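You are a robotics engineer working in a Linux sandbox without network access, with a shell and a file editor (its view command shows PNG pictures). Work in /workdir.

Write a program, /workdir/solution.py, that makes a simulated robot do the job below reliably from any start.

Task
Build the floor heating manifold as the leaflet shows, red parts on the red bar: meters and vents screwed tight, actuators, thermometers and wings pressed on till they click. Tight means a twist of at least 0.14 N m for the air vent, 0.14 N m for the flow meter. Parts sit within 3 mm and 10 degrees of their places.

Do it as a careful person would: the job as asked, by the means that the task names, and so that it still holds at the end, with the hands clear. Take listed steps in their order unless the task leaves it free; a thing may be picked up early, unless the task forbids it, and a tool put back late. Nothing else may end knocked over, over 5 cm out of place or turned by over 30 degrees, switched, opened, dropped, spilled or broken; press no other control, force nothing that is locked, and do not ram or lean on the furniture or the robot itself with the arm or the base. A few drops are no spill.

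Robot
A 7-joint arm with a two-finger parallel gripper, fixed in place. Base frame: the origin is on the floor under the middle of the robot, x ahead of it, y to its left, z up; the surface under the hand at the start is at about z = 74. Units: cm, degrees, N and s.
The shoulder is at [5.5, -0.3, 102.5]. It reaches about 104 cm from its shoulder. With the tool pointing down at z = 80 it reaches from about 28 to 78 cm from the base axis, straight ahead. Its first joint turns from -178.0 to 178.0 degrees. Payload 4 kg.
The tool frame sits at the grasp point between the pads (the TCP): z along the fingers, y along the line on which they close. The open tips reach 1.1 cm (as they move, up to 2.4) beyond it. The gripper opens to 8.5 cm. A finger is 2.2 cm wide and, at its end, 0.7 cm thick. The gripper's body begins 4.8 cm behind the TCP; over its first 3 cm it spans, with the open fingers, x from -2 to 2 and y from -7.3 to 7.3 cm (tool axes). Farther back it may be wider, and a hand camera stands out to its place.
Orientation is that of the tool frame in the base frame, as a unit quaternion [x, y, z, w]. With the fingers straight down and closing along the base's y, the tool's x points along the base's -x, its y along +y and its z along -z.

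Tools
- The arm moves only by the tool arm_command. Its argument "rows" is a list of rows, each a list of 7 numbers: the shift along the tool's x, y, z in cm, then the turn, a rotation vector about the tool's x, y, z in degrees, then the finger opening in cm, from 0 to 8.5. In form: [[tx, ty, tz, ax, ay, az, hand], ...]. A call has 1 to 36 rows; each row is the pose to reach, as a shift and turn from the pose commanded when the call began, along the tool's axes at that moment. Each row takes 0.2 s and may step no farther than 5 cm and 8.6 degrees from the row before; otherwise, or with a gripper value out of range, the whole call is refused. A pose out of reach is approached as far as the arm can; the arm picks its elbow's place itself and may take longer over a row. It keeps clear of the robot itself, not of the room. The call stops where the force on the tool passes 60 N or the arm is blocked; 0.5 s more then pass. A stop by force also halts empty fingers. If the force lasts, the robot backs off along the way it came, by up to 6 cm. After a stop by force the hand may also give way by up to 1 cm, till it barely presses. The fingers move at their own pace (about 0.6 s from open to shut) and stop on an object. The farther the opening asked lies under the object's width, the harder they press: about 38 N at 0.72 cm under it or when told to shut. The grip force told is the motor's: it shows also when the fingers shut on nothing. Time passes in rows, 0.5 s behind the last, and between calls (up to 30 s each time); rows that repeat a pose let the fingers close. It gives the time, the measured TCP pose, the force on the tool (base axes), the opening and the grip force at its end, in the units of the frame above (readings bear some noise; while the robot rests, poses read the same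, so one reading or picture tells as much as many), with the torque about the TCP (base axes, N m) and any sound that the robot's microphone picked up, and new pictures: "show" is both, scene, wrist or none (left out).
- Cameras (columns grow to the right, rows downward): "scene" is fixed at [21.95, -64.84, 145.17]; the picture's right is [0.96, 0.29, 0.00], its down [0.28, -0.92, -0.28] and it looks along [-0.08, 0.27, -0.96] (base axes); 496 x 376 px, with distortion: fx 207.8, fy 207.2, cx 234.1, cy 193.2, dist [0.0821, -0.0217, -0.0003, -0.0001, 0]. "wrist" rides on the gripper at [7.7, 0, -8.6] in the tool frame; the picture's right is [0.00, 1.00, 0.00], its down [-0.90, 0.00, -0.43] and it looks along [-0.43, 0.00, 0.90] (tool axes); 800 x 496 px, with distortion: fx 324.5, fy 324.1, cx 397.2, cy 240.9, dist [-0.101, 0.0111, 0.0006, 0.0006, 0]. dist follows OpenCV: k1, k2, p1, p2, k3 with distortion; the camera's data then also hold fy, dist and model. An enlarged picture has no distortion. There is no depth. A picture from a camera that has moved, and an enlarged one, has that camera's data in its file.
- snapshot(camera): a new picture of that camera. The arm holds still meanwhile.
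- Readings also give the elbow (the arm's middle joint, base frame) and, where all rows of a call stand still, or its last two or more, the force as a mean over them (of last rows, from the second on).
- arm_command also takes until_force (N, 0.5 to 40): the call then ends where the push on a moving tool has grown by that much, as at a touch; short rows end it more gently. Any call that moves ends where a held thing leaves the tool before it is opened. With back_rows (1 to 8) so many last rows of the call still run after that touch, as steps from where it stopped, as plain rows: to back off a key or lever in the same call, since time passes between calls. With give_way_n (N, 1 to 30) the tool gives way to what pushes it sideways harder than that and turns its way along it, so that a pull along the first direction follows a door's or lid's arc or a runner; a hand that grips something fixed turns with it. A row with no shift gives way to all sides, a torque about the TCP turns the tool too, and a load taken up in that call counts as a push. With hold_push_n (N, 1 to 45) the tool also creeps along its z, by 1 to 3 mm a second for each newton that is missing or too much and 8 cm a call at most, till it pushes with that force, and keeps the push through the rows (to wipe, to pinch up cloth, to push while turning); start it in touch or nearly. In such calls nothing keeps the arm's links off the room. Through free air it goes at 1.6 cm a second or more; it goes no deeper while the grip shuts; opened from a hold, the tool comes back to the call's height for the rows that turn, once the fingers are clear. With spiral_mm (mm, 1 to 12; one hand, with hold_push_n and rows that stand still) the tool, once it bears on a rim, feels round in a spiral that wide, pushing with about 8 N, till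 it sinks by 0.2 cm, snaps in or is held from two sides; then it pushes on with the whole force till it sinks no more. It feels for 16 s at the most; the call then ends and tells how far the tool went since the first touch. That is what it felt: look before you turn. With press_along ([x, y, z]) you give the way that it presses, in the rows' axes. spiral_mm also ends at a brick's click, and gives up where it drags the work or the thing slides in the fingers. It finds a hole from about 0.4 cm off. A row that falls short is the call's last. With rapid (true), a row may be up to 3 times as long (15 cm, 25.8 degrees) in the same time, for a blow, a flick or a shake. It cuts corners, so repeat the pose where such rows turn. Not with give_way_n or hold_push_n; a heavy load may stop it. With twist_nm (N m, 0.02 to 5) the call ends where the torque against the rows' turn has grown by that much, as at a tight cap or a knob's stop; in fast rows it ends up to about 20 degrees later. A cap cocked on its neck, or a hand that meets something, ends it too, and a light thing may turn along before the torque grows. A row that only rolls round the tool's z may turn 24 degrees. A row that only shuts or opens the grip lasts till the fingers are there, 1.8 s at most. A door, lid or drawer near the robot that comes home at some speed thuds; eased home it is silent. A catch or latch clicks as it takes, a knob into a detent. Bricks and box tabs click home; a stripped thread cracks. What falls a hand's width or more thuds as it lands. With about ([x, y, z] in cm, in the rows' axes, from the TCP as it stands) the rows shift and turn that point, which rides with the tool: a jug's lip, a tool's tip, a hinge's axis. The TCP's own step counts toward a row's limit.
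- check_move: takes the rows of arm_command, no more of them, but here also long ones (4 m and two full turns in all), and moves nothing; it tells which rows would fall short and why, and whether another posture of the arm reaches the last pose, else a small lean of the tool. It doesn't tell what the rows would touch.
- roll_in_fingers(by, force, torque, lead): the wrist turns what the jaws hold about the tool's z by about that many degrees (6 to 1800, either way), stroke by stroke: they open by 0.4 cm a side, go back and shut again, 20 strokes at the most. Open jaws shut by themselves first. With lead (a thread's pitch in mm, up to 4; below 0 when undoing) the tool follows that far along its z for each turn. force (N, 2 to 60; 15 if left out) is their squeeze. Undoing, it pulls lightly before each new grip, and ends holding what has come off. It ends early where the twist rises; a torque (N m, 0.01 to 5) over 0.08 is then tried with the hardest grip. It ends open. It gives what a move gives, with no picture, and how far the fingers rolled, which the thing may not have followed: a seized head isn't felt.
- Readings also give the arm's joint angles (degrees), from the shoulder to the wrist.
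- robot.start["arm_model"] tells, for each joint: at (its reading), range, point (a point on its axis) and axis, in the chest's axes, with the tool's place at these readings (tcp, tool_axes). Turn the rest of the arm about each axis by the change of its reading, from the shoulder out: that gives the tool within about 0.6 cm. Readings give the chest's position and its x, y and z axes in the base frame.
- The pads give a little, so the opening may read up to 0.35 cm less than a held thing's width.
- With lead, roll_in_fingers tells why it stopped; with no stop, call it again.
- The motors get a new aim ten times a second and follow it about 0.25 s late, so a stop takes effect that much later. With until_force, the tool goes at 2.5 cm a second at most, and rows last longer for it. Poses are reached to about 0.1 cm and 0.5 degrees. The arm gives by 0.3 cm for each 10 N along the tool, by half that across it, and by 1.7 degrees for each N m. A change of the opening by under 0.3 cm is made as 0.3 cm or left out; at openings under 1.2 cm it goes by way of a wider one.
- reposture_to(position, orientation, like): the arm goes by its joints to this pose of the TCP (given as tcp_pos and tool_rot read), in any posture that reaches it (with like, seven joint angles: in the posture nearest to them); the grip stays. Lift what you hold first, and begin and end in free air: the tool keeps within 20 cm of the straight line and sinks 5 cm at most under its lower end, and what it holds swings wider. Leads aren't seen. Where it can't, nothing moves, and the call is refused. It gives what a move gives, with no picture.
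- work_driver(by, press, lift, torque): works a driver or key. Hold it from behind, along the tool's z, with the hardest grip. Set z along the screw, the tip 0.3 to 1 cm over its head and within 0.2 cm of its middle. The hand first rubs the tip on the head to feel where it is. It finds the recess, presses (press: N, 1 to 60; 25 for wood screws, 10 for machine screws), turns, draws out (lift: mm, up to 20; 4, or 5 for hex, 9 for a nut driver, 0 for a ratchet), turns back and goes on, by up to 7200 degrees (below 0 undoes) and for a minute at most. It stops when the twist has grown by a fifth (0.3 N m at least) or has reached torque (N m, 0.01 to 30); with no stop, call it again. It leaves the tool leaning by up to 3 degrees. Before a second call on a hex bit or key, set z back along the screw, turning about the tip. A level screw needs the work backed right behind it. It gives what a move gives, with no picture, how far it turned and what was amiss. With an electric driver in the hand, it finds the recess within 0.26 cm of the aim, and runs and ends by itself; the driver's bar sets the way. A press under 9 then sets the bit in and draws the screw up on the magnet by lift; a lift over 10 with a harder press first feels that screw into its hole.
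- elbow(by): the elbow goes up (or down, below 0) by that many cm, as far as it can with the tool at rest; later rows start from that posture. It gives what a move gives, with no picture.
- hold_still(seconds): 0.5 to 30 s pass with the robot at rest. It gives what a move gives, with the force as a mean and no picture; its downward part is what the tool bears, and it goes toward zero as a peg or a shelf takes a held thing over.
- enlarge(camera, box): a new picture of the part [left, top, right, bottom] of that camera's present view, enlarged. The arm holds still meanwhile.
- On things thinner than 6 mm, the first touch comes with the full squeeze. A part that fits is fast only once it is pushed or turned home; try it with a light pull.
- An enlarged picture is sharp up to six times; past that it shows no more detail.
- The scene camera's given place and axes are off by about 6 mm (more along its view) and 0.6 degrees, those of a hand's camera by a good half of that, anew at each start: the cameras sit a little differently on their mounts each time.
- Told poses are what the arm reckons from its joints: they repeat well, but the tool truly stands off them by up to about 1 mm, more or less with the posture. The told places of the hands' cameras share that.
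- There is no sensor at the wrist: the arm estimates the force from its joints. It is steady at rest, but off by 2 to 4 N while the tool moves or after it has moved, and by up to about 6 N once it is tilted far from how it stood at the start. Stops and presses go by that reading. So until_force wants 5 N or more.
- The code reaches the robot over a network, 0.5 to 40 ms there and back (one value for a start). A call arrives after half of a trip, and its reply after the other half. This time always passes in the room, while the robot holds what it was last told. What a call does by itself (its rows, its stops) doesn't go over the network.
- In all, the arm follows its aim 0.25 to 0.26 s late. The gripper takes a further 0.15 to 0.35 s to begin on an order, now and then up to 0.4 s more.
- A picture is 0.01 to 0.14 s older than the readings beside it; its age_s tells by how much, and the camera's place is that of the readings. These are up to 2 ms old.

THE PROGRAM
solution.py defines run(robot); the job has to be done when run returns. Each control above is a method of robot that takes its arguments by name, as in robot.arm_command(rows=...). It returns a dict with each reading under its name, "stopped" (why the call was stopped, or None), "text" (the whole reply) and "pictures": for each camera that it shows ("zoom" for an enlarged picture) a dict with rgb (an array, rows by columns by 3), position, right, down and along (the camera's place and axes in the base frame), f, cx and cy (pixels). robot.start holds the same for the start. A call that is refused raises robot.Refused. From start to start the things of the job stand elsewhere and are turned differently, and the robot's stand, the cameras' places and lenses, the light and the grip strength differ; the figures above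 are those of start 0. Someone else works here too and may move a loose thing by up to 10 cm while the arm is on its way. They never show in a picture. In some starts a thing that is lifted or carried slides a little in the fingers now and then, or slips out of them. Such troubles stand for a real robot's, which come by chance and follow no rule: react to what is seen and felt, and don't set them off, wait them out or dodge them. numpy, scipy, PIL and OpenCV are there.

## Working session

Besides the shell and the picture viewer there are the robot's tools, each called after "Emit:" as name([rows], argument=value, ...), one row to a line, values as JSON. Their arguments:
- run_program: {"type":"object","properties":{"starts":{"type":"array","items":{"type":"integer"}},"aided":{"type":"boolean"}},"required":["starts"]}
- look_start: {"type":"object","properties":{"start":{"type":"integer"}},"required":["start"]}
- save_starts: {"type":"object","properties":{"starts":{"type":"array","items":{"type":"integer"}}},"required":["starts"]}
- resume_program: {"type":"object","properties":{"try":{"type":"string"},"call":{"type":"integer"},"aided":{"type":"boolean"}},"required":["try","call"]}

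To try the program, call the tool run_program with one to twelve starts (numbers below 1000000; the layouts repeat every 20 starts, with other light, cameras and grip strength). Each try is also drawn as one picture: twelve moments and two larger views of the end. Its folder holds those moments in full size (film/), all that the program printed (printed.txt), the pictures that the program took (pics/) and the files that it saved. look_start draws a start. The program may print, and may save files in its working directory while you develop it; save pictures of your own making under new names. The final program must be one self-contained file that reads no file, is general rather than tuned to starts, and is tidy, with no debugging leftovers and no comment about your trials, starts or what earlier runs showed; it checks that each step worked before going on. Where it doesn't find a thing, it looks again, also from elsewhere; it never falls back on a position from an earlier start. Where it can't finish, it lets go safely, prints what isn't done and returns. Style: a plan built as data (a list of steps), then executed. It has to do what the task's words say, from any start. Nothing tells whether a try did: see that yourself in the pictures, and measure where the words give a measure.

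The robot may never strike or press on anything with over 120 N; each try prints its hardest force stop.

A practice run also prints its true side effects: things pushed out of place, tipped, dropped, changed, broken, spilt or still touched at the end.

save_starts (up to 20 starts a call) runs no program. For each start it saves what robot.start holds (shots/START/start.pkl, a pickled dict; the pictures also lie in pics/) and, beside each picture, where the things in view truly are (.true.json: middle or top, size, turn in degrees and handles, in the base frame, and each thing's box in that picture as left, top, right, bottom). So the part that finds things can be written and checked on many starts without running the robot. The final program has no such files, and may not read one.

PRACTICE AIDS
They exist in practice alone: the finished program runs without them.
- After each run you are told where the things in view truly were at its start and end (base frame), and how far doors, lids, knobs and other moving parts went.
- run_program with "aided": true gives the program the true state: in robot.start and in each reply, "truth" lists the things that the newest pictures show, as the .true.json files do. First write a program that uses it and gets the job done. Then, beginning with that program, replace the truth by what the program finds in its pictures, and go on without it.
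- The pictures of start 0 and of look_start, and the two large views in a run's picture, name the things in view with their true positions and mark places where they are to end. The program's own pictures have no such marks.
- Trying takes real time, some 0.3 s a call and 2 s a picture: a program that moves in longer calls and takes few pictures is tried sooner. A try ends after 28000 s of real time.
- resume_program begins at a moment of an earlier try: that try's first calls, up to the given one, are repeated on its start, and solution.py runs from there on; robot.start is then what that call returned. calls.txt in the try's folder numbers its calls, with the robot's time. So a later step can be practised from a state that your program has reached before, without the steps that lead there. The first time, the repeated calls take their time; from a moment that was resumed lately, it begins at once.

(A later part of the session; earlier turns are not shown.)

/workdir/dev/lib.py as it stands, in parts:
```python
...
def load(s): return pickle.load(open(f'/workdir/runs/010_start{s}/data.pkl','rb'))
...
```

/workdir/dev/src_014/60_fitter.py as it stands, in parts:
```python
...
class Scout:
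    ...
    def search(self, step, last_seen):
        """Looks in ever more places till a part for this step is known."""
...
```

View /workdir/runs/023_start102/film.png

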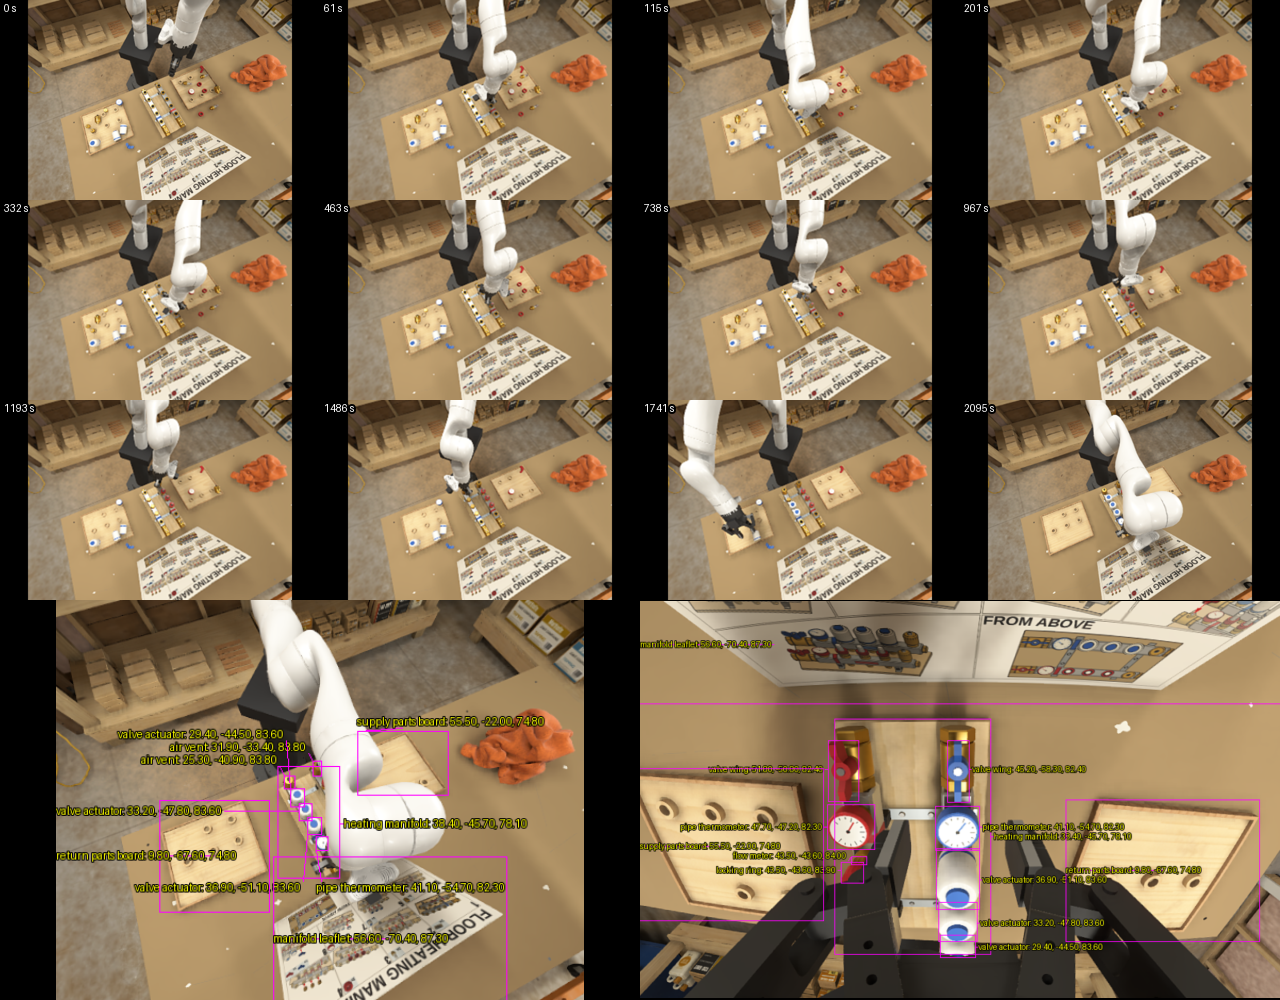

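View /workdir/runs/023_start106/film.png

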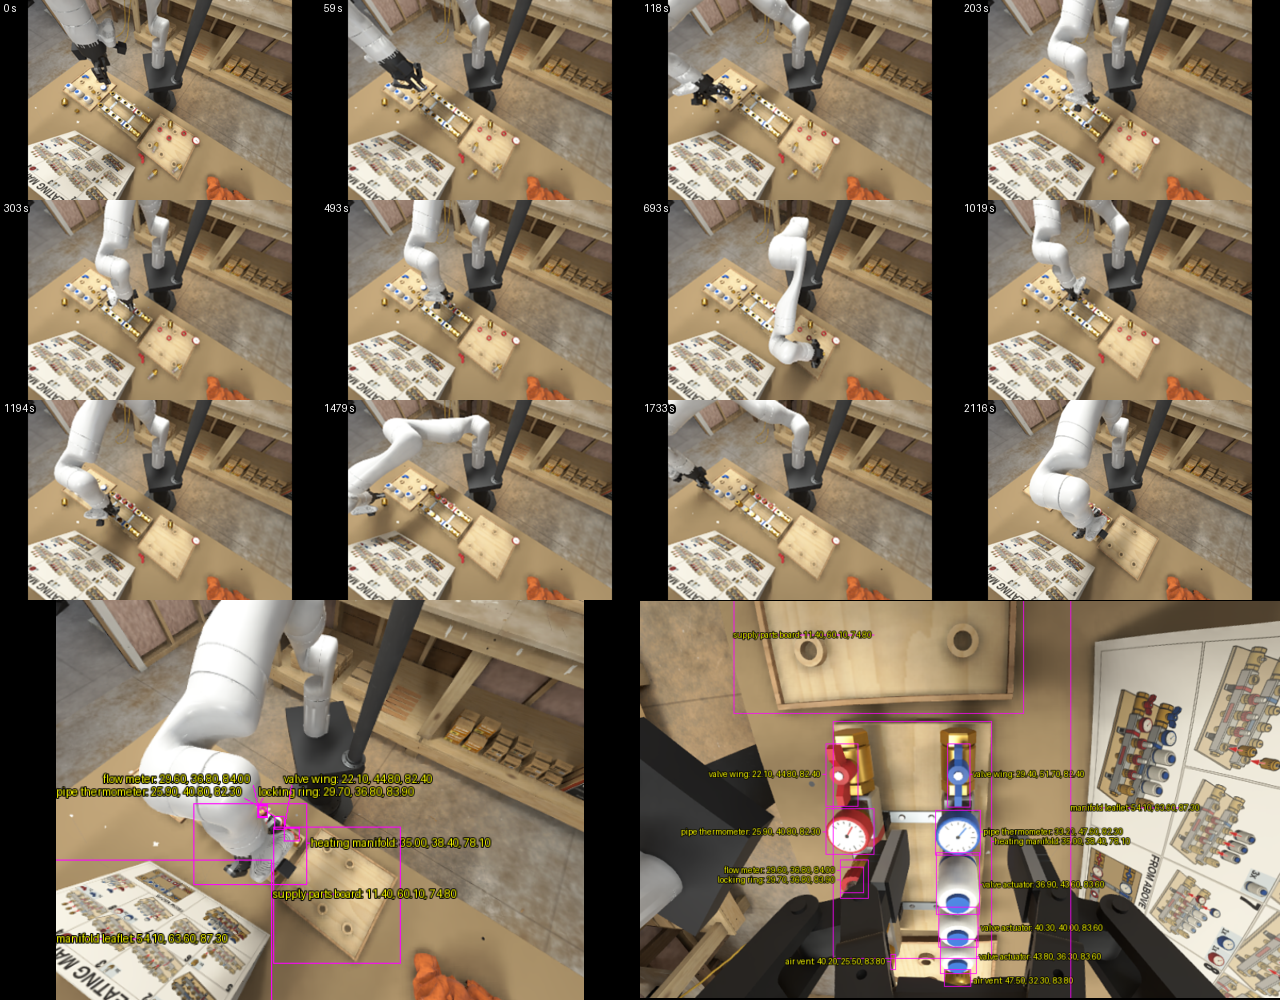

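```bash
cd /workdir; cut -d' ' -f4- runs/023_start*/calls.txt | sort | uniq -c | sort -rn | head; ls runs/023_start102/pics | wc -l; ls runs/023_start102/pics | tail -8; ls runs/023_start102/film; python - <<'E'
import glob,cv2,numpy as np
rows=[]
for s in (102,106):
    fs=sorted(glob.glob(f'runs/023_start{s}/pics/*.png')+glob.glob(f'runs/023_start{s}/pics/*.jpg'))
    print(len(fs),fs[-3:])
E
```

```text
   6371 arm_command
   2248 enlarge
    921 reposture_to
    900 roll_in_fingers
390
952_zoom.json
952_zoom.png
953_zoom.json
953_zoom.png
961_zoom.json
961_zoom.png
962_zoom.json
962_zoom.png
00_0s.png
01_61s.png
02_115s.png
03_201s.png
04_332s.png
05_463s.png
06_738s.png
07_967s.png
08_1193s.png
09_1486s.png
10_1741s.png
11_2095s.png
195 ['runs/023_start102/pics/953_zoom.png', 'runs/023_start102/pics/961_zoom.png', 'runs/023_start102/pics/962_zoom.png']
193 ['runs/023_start106/pics/950_zoom.png', 'runs/023_start106/pics/958_zoom.png', 'runs/023_start106/pics/959_zoom.png']
```

```bash
cd /workdir; python - <<'E'
import glob,cv2,json,numpy as np,re
# picks the latest program pictures that cover the red bar's middle ports
def pick(s,man,yaw):
    a=np.radians(yaw); ex=np.array([np.cos(a),np.sin(a),0]); ey=np.array([-np.sin(a),np.cos(a),0])
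    o=np.array([man[0],man[1],84.0])+2.5*ex
    P=[o+x*ex-5*ey for x in (-5,0,5)]
    out=[]
    fs=sorted(glob.glob(f'runs/023_start{s}/pics/*.json'),key=lambda f:int(re.search(r'/(\d+)_',f).group(1)))
    for f in fs:
        j=json.load(open(f)); im=None
        R=np.array([j['right'],j['down'],j['along']]); q=(np.array(P)-j['position'])@R.T
        px=np.c_[j['cx']+j['f']*q[:,0]/q[:,2],j['cy']+j['f']*q[:,1]/q[:,2]]
        im=cv2.imread(f[:-4]+'png'); h,w=im.shape[:2]
        if (q[:,2]>0).all() and (px>20).all() and (px[:,0]<w-20).all() and (px[:,1]<h-20).all(): out.append((f,im))
    return out
rows=[]
for s,man,yaw in ((102,(38.4,-45.7),139),(106,(35.0,38.4),-47)):
    o=pick(s,man,yaw); print([f.split('/')[-1] for f,_ in o[-9:]])
    ims=[cv2.resize(im,(500,310)) for f,im in o[-6:]]
    rows+= [np.hstack(ims[:3]),np.hstack(ims[3:])]
cv2.imwrite('v/fin_a.png',np.vstack(rows))
E
```

```text
['200_zoom.json', '859_zoom.json', '086_zoom.json', '729_zoom.json', '358_zoom.json', '061_zoom.json', '019_zoom.json', '384_zoom.json', '005_zoom.json']
['018_zoom.json', '029_zoom.json', '431_zoom.json', '116_zoom.json', '021_zoom.json', '923_zoom.json', '110_zoom.json', '161_zoom.json', '005_zoom.json']
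```

View /workdir/v/fin_a.png

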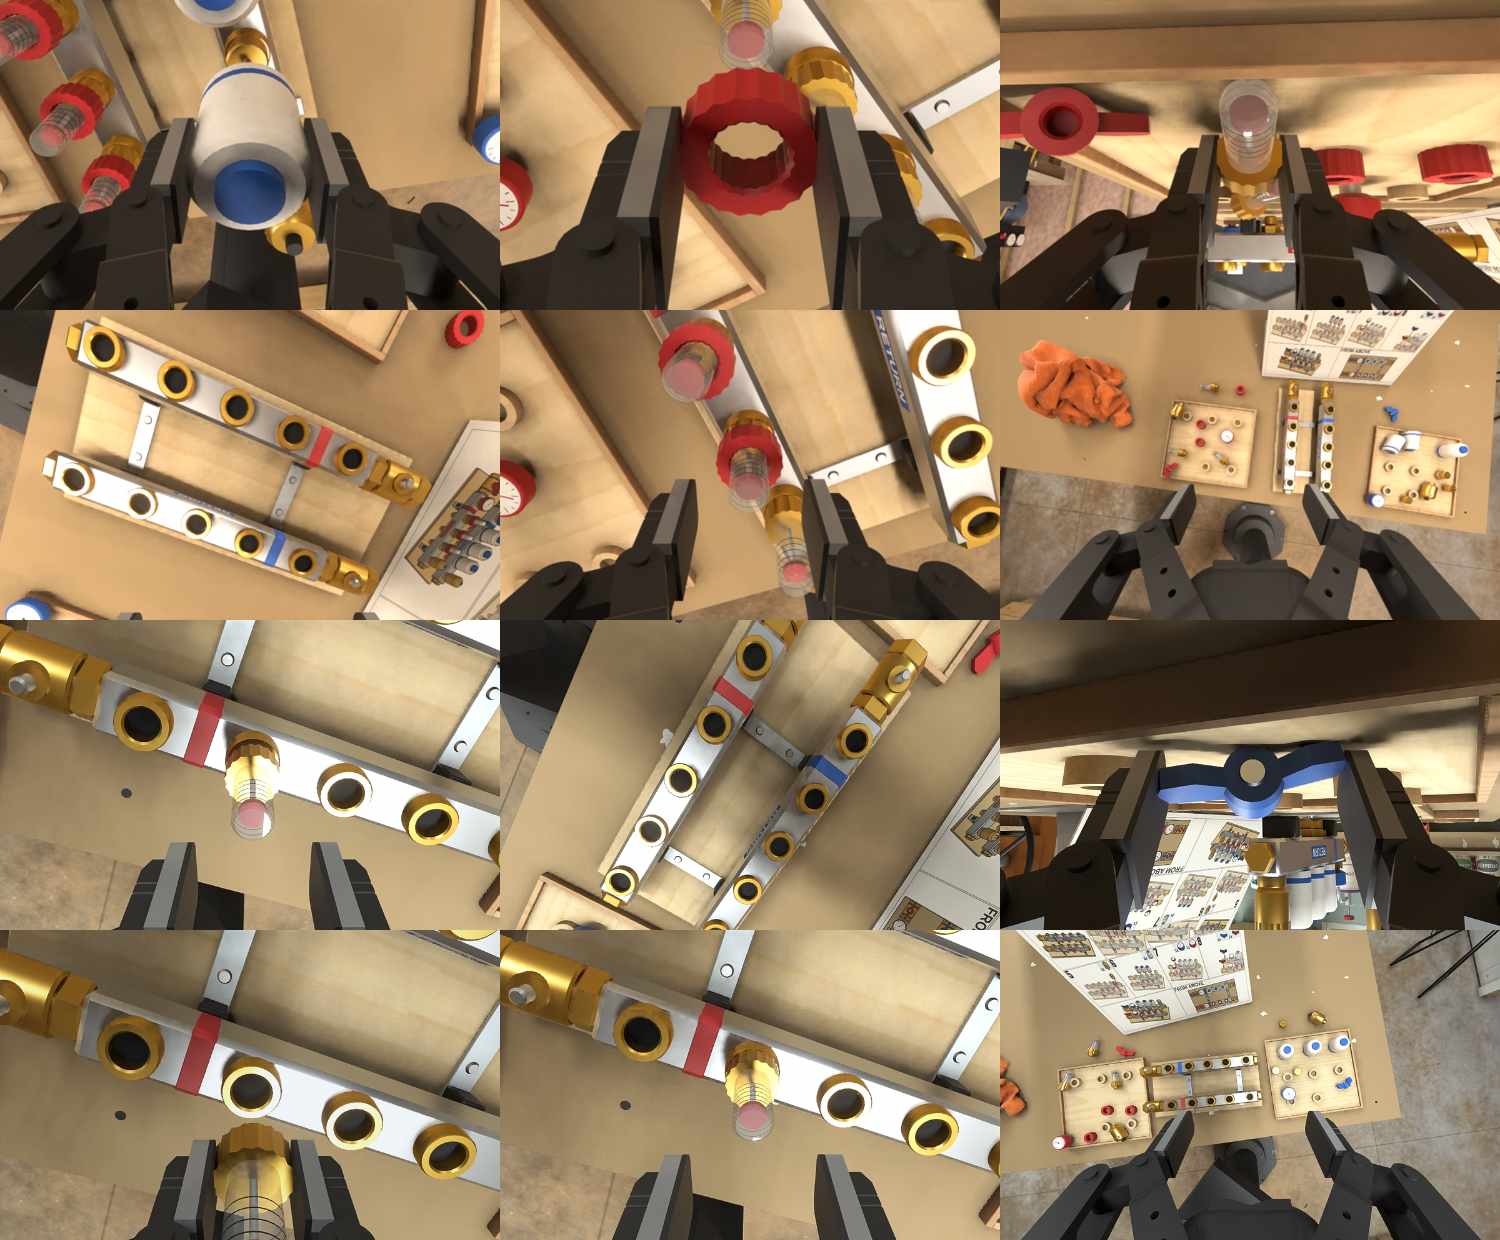

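```bash
cd /workdir; python - <<'E'
import glob,cv2,json,numpy as np,os
def pick(s,man,yaw):
    a=np.radians(yaw); ex=np.array([np.cos(a),np.sin(a),0]); ey=np.array([-np.sin(a),np.cos(a),0])
    o=np.array([man[0],man[1],84.0])+2.5*ex
    P=[o+x*ex-5*ey for x in (-5,0,5)]
    out=[]
    fs=sorted(glob.glob(f'runs/023_start{s}/pics/*.json'),key=lambda f:int(os.path.basename(f).split('_')[0]))
    for f in fs:
        j=json.load(open(f))
        R=np.array([j['right'],j['down'],j['along']]); q=(np.array(P)-j['position'])@R.T
        px=np.c_[j['cx']+j['f']*q[:,0]/q[:,2],j['cy']+j['f']*q[:,1]/q[:,2]]
        im=cv2.imread(f[:-4]+'png'); h,w=im.shape[:2]
        if (q[:,2]>0).all() and (px>5).all() and (px[:,0]<w-5).all() and (px[:,1]<h-5).all(): out.append((f,im))
    return out
rows=[]
for s,man,yaw in ((102,(38.4,-45.7),139),(106,(35.0,38.4),-47)):
    o=pick(s,man,yaw)[-9:]; print([f.split('/')[-1] for f,_ in o])
    ims=[cv2.resize(im,(400,248)) for f,im in o]
    f=cv2.imread(sorted(glob.glob(f'runs/023_start{s}/film/10_*'))[0]); 
    c=(255,225) if s==102 else (150,200)
    ims+=[cv2.resize(f[c[1]-62:c[1]+62,c[0]-100:c[0]+100],(400,248),interpolation=cv2.INTER_CUBIC)]
    rows+= [np.hstack(ims[:5]),np.hstack(ims[5:])]
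cv2.imwrite('v/fin_b.png',np.vstack(rows))
E
```

```text
['276_zoom.json', '358_zoom.json', '359_zoom.json', '364_zoom.json', '379_zoom.json', '384_zoom.json', '673_zoom.json', '729_zoom.json', '859_zoom.json']
['432_zoom.json', '437_zoom.json', '451_zoom.json', '457_zoom.json', '728_zoom.json', '751_zoom.json', '774_zoom.json', '866_zoom.json', '923_zoom.json']
```

View /workdir/v/fin_b.png

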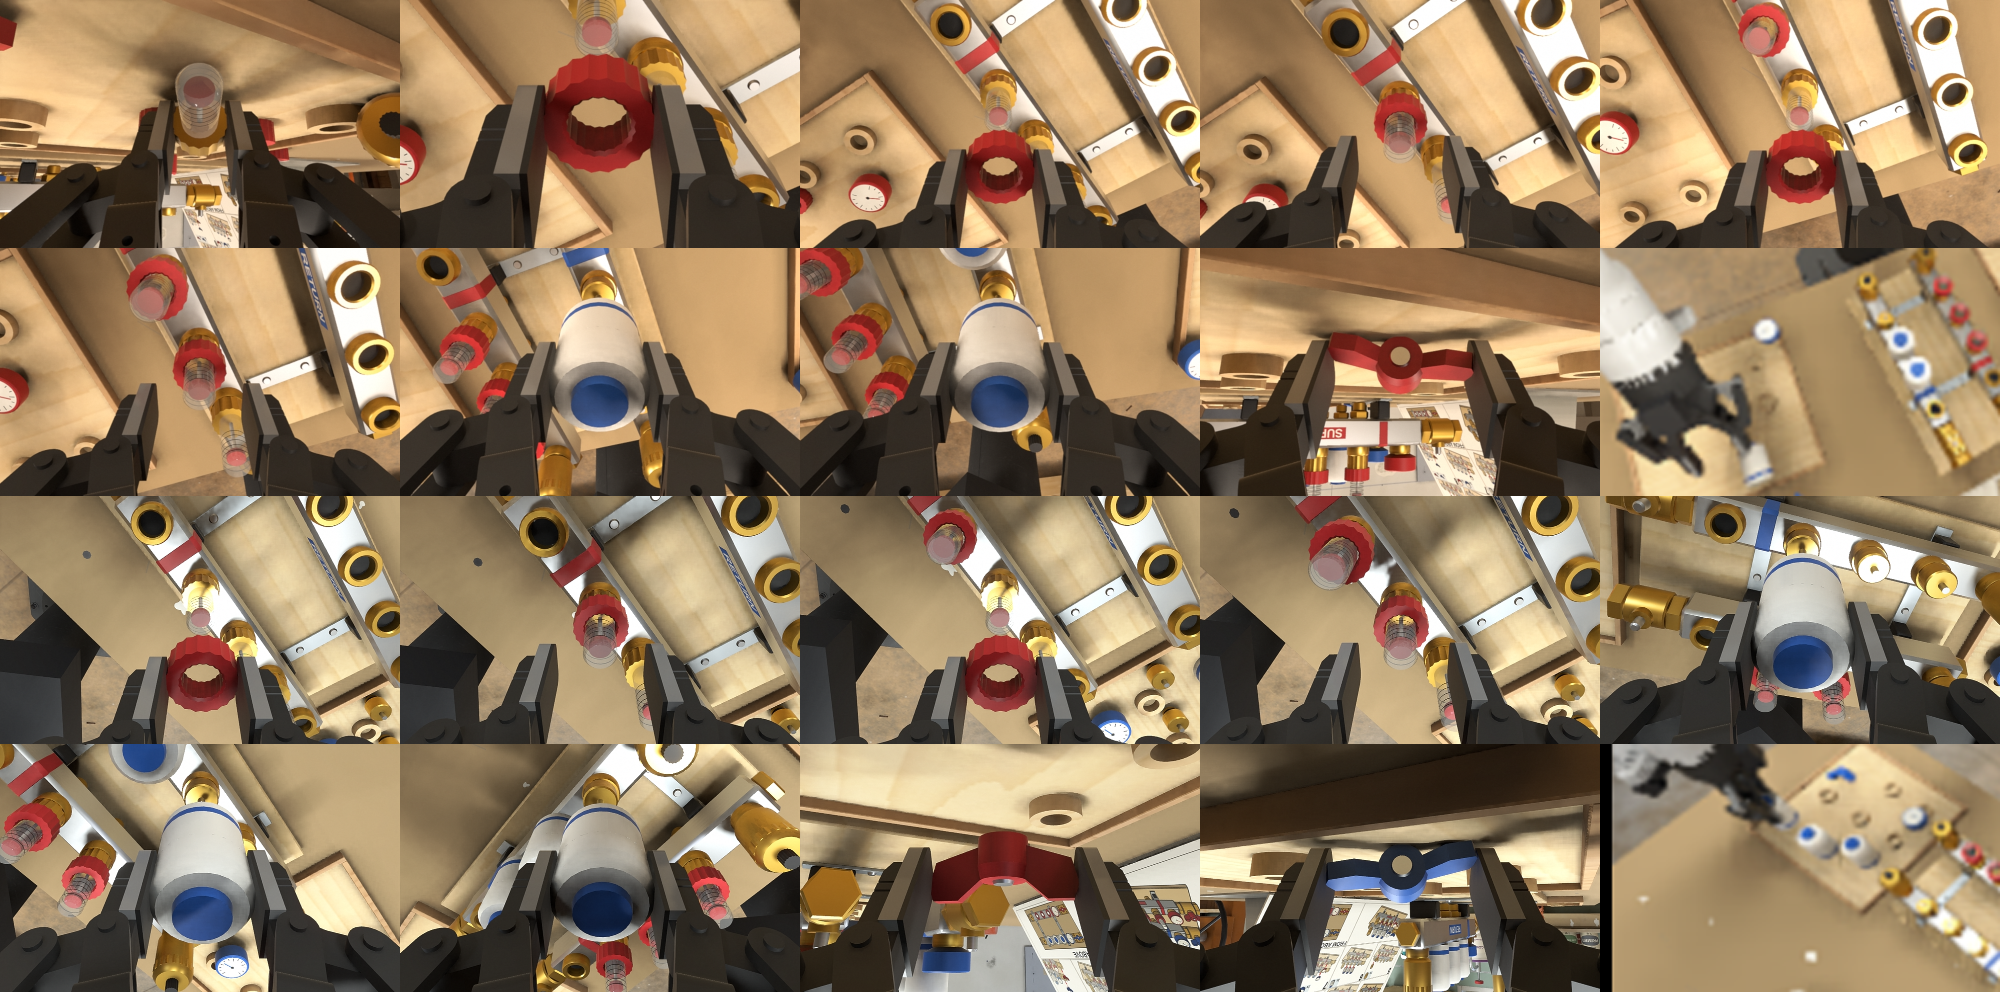

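```bash
cd /workdir; python - <<'E'
import numpy as np,glob,json,os,cv2
# end lists as told: manifold (x,y,yaw), then kind:(x,y,z,yaw)
D={101:((52.9,-5.3,-5),"R59.9,-10.9,83.9 R50,-10,83.9 R55,-10.4,83.9 V65.4,-11.3,83.8 M59.9,-10.9,84 T44.5,-9.6,82.3,-5 V66.2,-1.4,83.8 T45.3,.4,82.3,-5 A60.8,-.9,83.6 W39.8,.9,82.4,-5 A55.8,-.5,83.6 M54.9,-10.4,84 W39,-9.1,82.4,176 A50.8,-.1,83.6 M49.9,-10,84"),
102:((38.4,-45.7,139),"R43.5,-43.6,83.9 V25.3,-40.9,83.8 M43.5,-43.6,84 T47.7,-47.2,82.3,139 V31.9,-33.4,83.8 T41.1,-54.7,82.3,139 A36.9,-51.1,83.6 W45.2,-58.3,82.4,-41 A33.2,-47.8,83.6 W51.8,-50.8,82.4,-41 A29.4,-44.5,83.6"),
103:((57.6,6.5,-90),"R52.6,9.1,83.9 R52.6,-1,83.9 R52.6,4,83.9 V62.5,-6.5,83.8 M52.6,9,84 T52.6,14.5,82.3,-91 V52.5,-6.5,83.8 T62.6,14.5,82.3,-91 A62.5,-1,83.6 W62.6,20,82.4,90 A62.6,9,83.6 M52.6,4,84 W52.6,20,82.4,89 A62.6,4,83.6 M52.5,-1,84"),
104:((39.2,-41.6,167),"R42.8,-37.3,83.9 R37.9,-36.2,83.9 R33.1,-35.1,83.9 V25.4,-43.5,83.8 M37.9,-36.2,84 T48.1,-38.5,82.3,167 V27.7,-33.8,83.8 T45.9,-48.3,82.3,168 A30.8,-44.8,83.6 W51.2,-49.5,82.4,-13 A40.5,-47,83.6 M33.1,-35,84 W53.5,-39.8,82.4,-13 A35.6,-45.9,83.6 M42.8,-37.3,84"),
105:((52.9,-7.7,-88),"R48,-10.4,83.9 R47.9,-5.4,83.9 R48.1,-15.3,83.9 V58.3,-20.6,83.8 M48,-10.4,84 T47.7,.1,82.3,-90 V48.3,-20.9,83.8 T57.7,.4,82.3,-89 A58.1,-15.1,83.6 W57.5,5.9,82.4,-88 A57.8,-5.1,83.6 M47.8,-5.4,84 W47.5,5.6,82.4,92 A58,-10.1,83.6 M48.1,-15.4,84"),
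106:((35,38.4,-47),"R29.7,36.8,83.9 V40.2,25.5,83.8 T25.9,40.8,82.3,-46 V47.5,32.3,83.8 T33.2,47.6,82.3,-47 A36.9,43.6,83.6 W29.4,51.7,82.4,133 A40.3,40,83.6 W22.1,44.8,82.4,133 A43.8,36.3,83.6 M29.6,36.8,84"),
107:((37.2,-38,145),"R33.9,-29.6,83.9 R38,-32.6,83.9 R42.2,-35.4,83.9 V23.7,-34.7,83.8 M42.2,-35.4,84 T46.7,-38.5,82.3,146 V29.4,-26.5,83.8 T40.9,-46.7,82.3,145 A36.4,-43.6,83.6 W45.4,-49.9,82.4,-36 A32.3,-40.7,83.6 M34,-29.6,84 W51.2,-41.7,82.4,-35 A28.2,-37.8,83.6 M38.1,-32.5,84"),
108:((64.7,-2.8,-94),"R59.2,-10,83.9 R59.5,-5,83.9 R59.9,0,83.9 V58.8,-15.5,83.8 M59.5,-5,84 T60.3,5.5,82.4,-95 V68.8,-16.1,83.8 T70.2,4.8,82.3,-94 A69.8,-.7,83.6 W70.6,10.3,82.4,86 A69.5,-5.7,83.6 M59.9,0,84 W60.6,11,82.4,-94 A69.2,-10.7,83.6 M59.2,-10,84"),
109:((54.7,-13.5,-91),"R49.6,-20.9,83.9 R49.7,-10.9,83.9 R49.7,-16,83.9 V49.4,-26.4,83.8 M49.6,-15.9,84 T49.8,-5.4,82.3,-92 V59.4,-26.6,83.8 T59.8,-5.6,82.3,-91 A59.5,-21.1,83.6 W59.9,-.1,82.4,89 A59.7,-11.1,83.6 M49.5,-20.9,84 W49.9,.1,82.4,89 A59.6,-16.1,83.6 M49.7,-10.9,84"),
110:((56.2,-4.4,171),"R54.6,.9,83.9 R59.4,.2,83.9 R49.6,1.6,83.9 V44.1,2.5,83.8 M59.5,.2,84 T64.9,-.6,82.3,172 V42.6,-7.4,83.8 T63.4,-10.5,82.3,171 A53,-9,83.6 W68.9,-11.4,82.4,-9 A58,-9.7,83.6 M54.5,.9,84 W70.3,-1.5,82.4,171 A48.1,-8.2,83.6 M49.6,1.7,84"),
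111:((54.7,12.1,-85),"R50.4,4.2,83.9 R49.9,9.2,83.9 R49.5,14.2,83.9 V50.8,-1.3,83.8 M50.3,4.2,84 T49,19.7,82.3,-86 V60.7,-.4,83.8 T59,20.5,82.3,-86 A59.4,15,83.6 W58.5,26,82.4,95 A59.9,10,83.6 M49.9,9.2,84 W48.6,25.1,82.4,-85 A60.3,5,83.6 M49.5,14.2,84"),
112:((58,.2,171),"R56.3,5.5,83.9 R61.2,4.7,83.9 R51.3,6.2,83.9 V45.9,7.1,83.8 M56.3,5.5,84 T66.7,3.9,82.3,171 V44.4,-2.8,83.8 T65.2,-6,82.3,172 A59.7,-5.1,83.6 W70.6,-6.8,82.4,-9 A54.8,-4.4,83.6 M51.4,6.3,84 W72.1,3.1,82.4,-9 A49.8,-3.6,83.6 M61.2,4.7,84")}
S={'R':[(x,-5,83.9) for x in(-5,0,5)],'M':[(x,-5,84) for x in(-5,0,5)],'A':[(x,5,83.6) for x in(-5,0,5)],'V':[(10.5,y,83.8) for y in(-5,5)],'T':[(-10.5,y,82.3) for y in(-5,5)],'W':[(-16,y,82.4) for y in(-5,5)]}
for s,((mx,my,yaw),t) in D.items():
    items=[(w[0],np.array(eval(w[1:]),float)) for w in t.split()]
    best=None
    for dy in np.linspace(-.5,.5,11):   # the told yaw is rounded to a degree
        a=np.radians(yaw+dy); R=np.array([[np.cos(a),np.sin(a)],[-np.sin(a),np.cos(a)]]); e=[];used=set()
        for k,v in items:
            p=np.r_[R@(v[:2]-[mx,my])-[2.5,0],v[2]]; d=np.linalg.norm(np.array(S[k])-p,axis=1); e.append(d.min()); used.add((k,d.argmin()))
        if best is None or max(e)<best[0]: best=(max(e),len(used))
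    ang=max(abs((v[3]-yaw+(180 if k=='T' else 90))%(360 if k=='T' else 180)-(180 if k=='T' else 90)) for k,v in items if k in'TW')
    # survey pictures taken after the two first tray surveys
    fs=sorted(glob.glob(f'runs/023_start{s}/pics/*.json'),key=lambda f:int(os.path.basename(f).split('_')[0]))
    J=[json.load(open(f)) for f in fs]; f0=J[7]['f']; L=[i for i,j in enumerate(J) if abs(j['f']-f0)<1e-3 and abs(j['cx']-J[7]['cx'])<1e-2]
    late=[i for i in L if i>15]; groups=[i for i in late if i-1 not in late]
    print(s,'seats',best[1],'worst mm %.1f'%(10*best[0]),'worst deg',ang,'| later look-rounds',len(groups),[os.path.basename(fs[i])[:3] for i in groups])
ims=[]
for s in D:
    f=cv2.imread(f'runs/023_start{s}/film.png'); ims.append(cv2.resize(f[600:1000,640:1280],(480,300),interpolation=cv2.INTER_AREA))
cv2.imwrite('v/fin_c.png',np.vstack([np.hstack(ims[i:i+4]) for i in (0,4,8)]))
E
```

```text
101 seats 15 worst mm 1.1 worst deg 1.0 | later look-rounds 4 ['046', '477', '497', '840']
102 seats 11 worst mm 0.8 worst deg 0.0 | later look-rounds 1 ['048']
103 seats 15 worst mm 0.8 worst deg 1.0 | later look-rounds 3 ['047', '387', '427']
104 seats 15 worst mm 1.0 worst deg 1.0 | later look-rounds 2 ['048', '323']
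105 seats 15 worst mm 0.9 worst deg 2.0 | later look-rounds 1 ['047']
106 seats 11 worst mm 0.6 worst deg 1.0 | later look-rounds 3 ['050', '317', '510']
107 seats 15 worst mm 1.3 worst deg 1.0 | later look-rounds 1 ['049']
108 seats 15 worst mm 1.1 worst deg 1.0 | later look-rounds 1 ['047']
109 seats 15 worst mm 1.0 worst deg 1.0 | later look-rounds 2 ['046', '243']
110 seats 15 worst mm 1.2 worst deg 1.0 | later look-rounds 1 ['047']
111 seats 15 worst mm 0.8 worst deg 1.0 | later look-rounds 2 ['073', '333']
112 seats 15 worst mm 0.8 worst deg 1.0 | later look-rounds 2 ['047', '893']
```

View /workdir/v/fin_c.png

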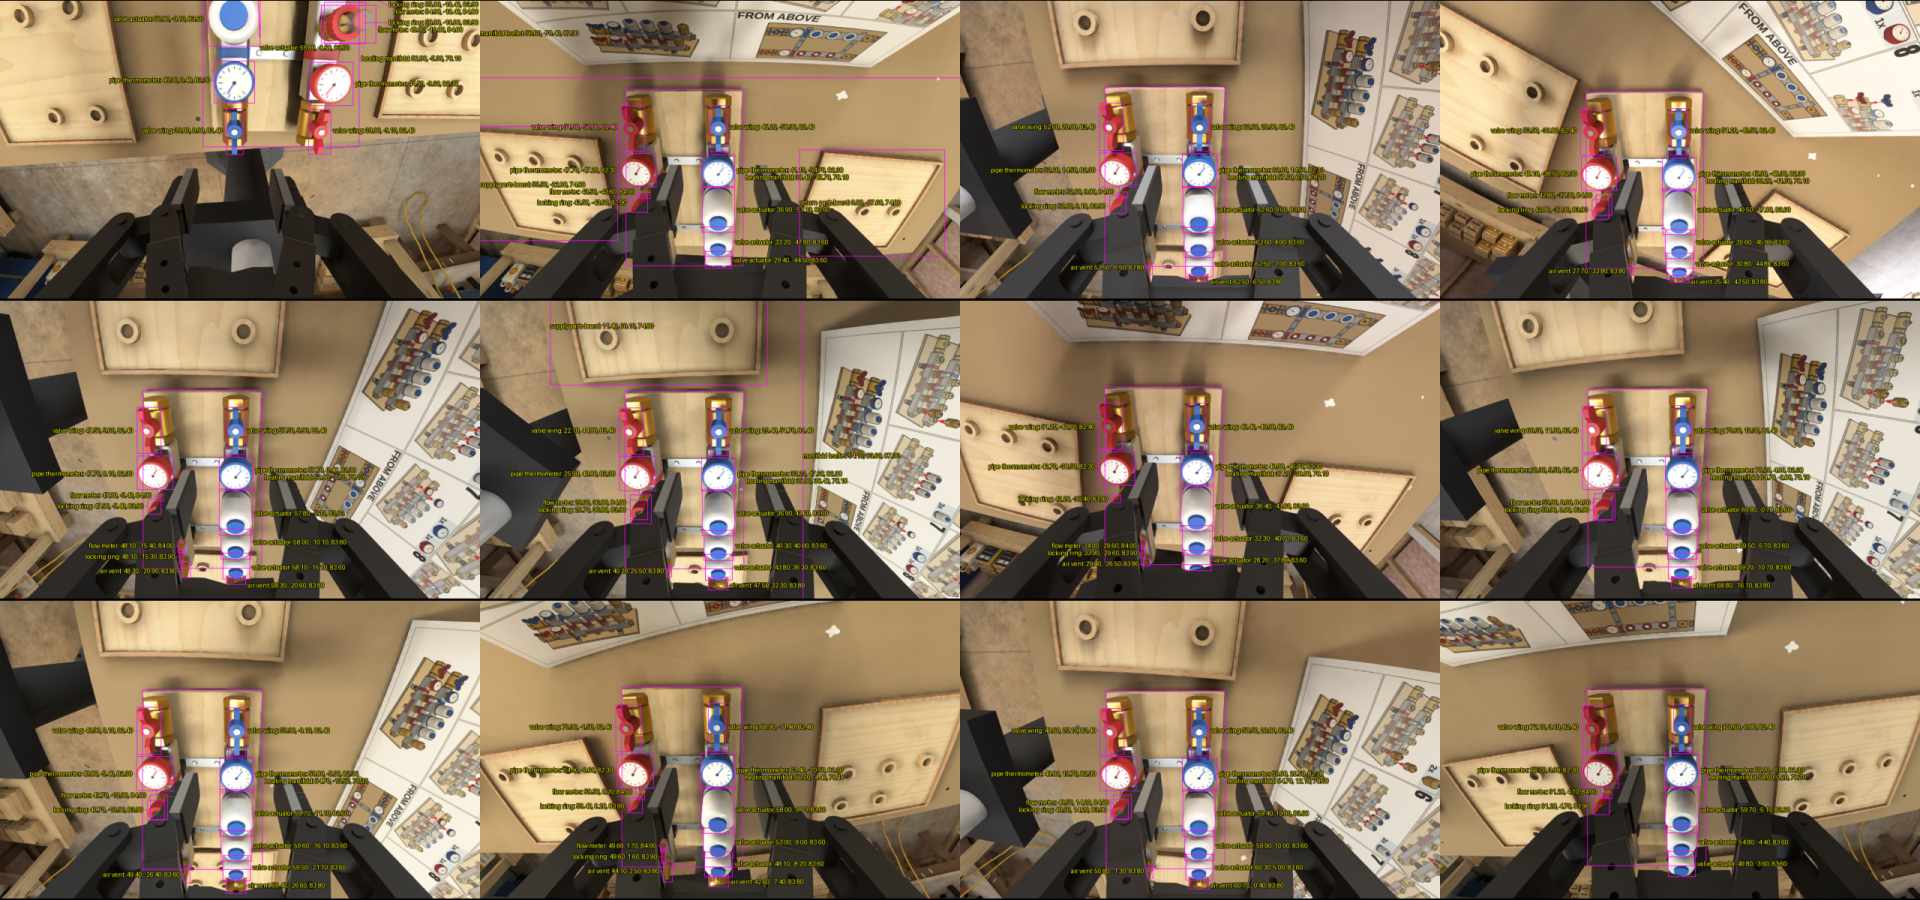

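```bash
cd /workdir; python - <<'E'
import glob,os,cv2,numpy as np
ev={101:[477,497,840],103:[387,427],104:[323],106:[317,510],109:[243],111:[73,333],112:[893]}
rows=[]
for s,ns in ev.items():
    fs=sorted(glob.glob(f'runs/023_start{s}/pics/*.png'),key=lambda f:int(os.path.basename(f).split('_')[0]))
    num=[int(os.path.basename(f).split('_')[0]) for f in fs]
    for n in ns:
        i=num.index(n); row=[]
        for k in (i-2,i-1,i+1):
            im=cv2.resize(cv2.imread(fs[k]),(320,198),interpolation=cv2.INTER_AREA); cv2.putText(im,f'{s}:{num[k]}',(4,16),0,.55,(0,255,255),2); row.append(im)
        rows.append(np.hstack(row))
cv2.imwrite('v/fin_d.png',np.vstack([np.hstack(rows[i:i+2]) for i in range(0,12,2)]))
for s in (111,):
    print([os.path.basename(f)[:3] for f in sorted(glob.glob(f'runs/023_start{s}/pics/*.png'))][:28])
E
```

```text
['000', '000', '003', '005', '007', '010', '012', '016', '019', '022', '025', '027', '037', '040', '042', '045', '073', '076', '081', '085', '088', '089', '095', '096', '143', '144', '149', '153']
```

View /workdir/v/fin_d.png

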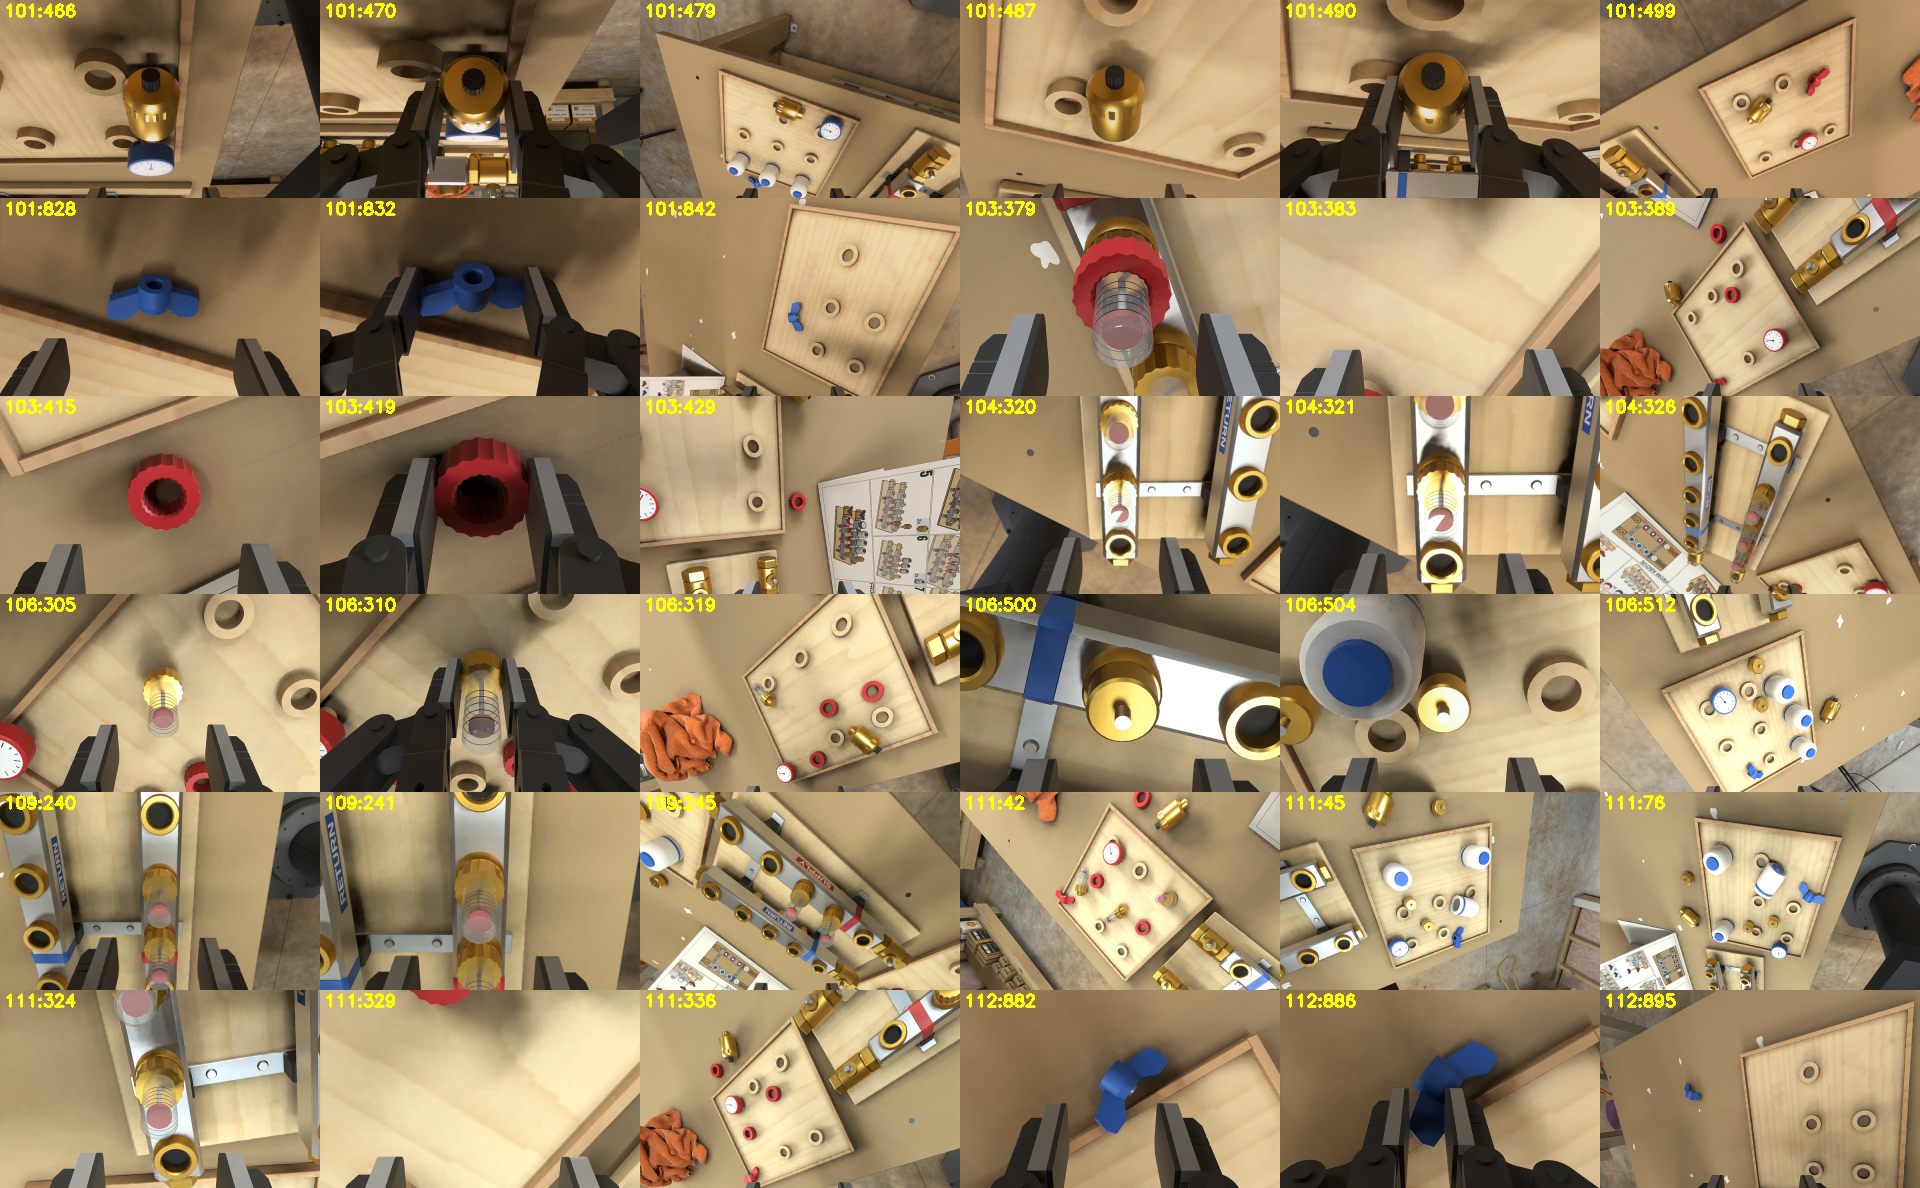

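```bash
cd /workdir; sed -n 42,76p runs/023_start111/calls.txt | tr '\n' ';'; echo; md5sum solution.py runs/023_start111/solution.py dev/final_a.py
```

```text
42 107.5 s arm_command;43 109.9 s reposture_to;44 109.9 s enlarge;45 113.0 s reposture_to;46 113.1 s enlarge;47 123.1 s reposture_to;48 125.7 s reposture_to;49 127.0 s arm_command;50 127.1 s enlarge;51 130.9 s arm_command;52 132.0 s arm_command;53 132.0 s enlarge;54 133.0 s arm_command;55 136.4 s arm_command;56 136.4 s enlarge;57 136.5 s enlarge;58 138.2 s arm_command;59 140.7 s arm_command;60 141.8 s arm_command;61 142.9 s arm_command;62 142.9 s enlarge;63 143.3 s enlarge;64 144.7 s arm_command;65 148.7 s arm_command;66 150.6 s arm_command;67 158.3 s roll_in_fingers;68 161.4 s arm_command;69 169.0 s roll_in_fingers;70 172.2 s arm_command;71 179.8 s roll_in_fingers;72 182.9 s arm_command;73 190.8 s roll_in_fingers;74 194.0 s arm_command;75 202.2 s roll_in_fingers;76 205.3 s arm_command;
a30a7cef902f243b66bdd16240beb75e  solution.py
a30a7cef902f243b66bdd16240beb75e  runs/023_start111/solution.py
a30a7cef902f243b66bdd16240beb75e  dev/final_a.py
```

```bash
cd /workdir; for r in $(ls runs | cut -d_ -f1 | sort -u); do d=$(ls -d runs/${r}_* | head -1); echo "$r n=$(ls -d runs/${r}_* | wc -l) $(ls -d runs/${r}_* | sed 's/.*_start//' | tr '\n' ' ') | $(grep -h "^DEV\[" $d/solution.py 2>/dev/null | tr '\n' ' ' | cut -c1-90) | truthlog=$(grep -lc -i 'truth\|true' $d/log.txt 2>/dev/null | wc -l) | stopped=$(grep -l Stopped runs/${r}_*/printed.txt 2>/dev/null | wc -l)"; done
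```

```text
002 n=1 3  |  | truthlog=0 | stopped=0
003 n=1 3  |  | truthlog=0 | stopped=0
004 n=1 3  |  | truthlog=0 | stopped=0
005 n=1 5  |  | truthlog=0 | stopped=0
006 n=1 5  |  | truthlog=0 | stopped=0
007 n=1 5  |  | truthlog=0 | stopped=0
008 n=1 5  |  | truthlog=0 | stopped=0
009 n=2 25 5  |  | truthlog=0 | stopped=0
010 n=12 0 1 12 13 14 16 18 2 4 6 7 9  |  | truthlog=0 | stopped=0
011 n=1 0  |  | truthlog=0 | stopped=0
012 n=1 5  |  | truthlog=0 | stopped=0
013 n=3 1 13 5  | DEV['limit']=420  | truthlog=1 | stopped=0
014 n=8 0 13 14 16 18 2 6 9  | DEV['limit']=3000  | truthlog=1 | stopped=0
015 n=2 0 14  |  | truthlog=0 | stopped=0
016 n=2 2 9  | DEV['limit']=480; DEV['drop']=0.25  | truthlog=1 | stopped=0
017 n=12 1 10 11 12 15 17 19 3 4 5 7 8  | DEV['limit']=3600; DEV['drop']=0.1  | truthlog=1 | stopped=0
018 n=12 20 21 22 23 26 29 32 33 34 36 38 39  | DEV['limit']=3300; DEV['drop']=0.03  | truthlog=1 | stopped=0
019 n=12 40 41 42 43 44 45 46 47 48 49 50 51  | DEV['limit']=4500  | truthlog=1 | stopped=1
022 n=12 45 52 53 54 55 56 57 58 59 60 63 68  | DEV['limit']=4500  | truthlog=1 | stopped=0
023 n=12 101 102 103 104 105 106 107 108 109 110 111 112  |  | truthlog=0 | stopped=0
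```

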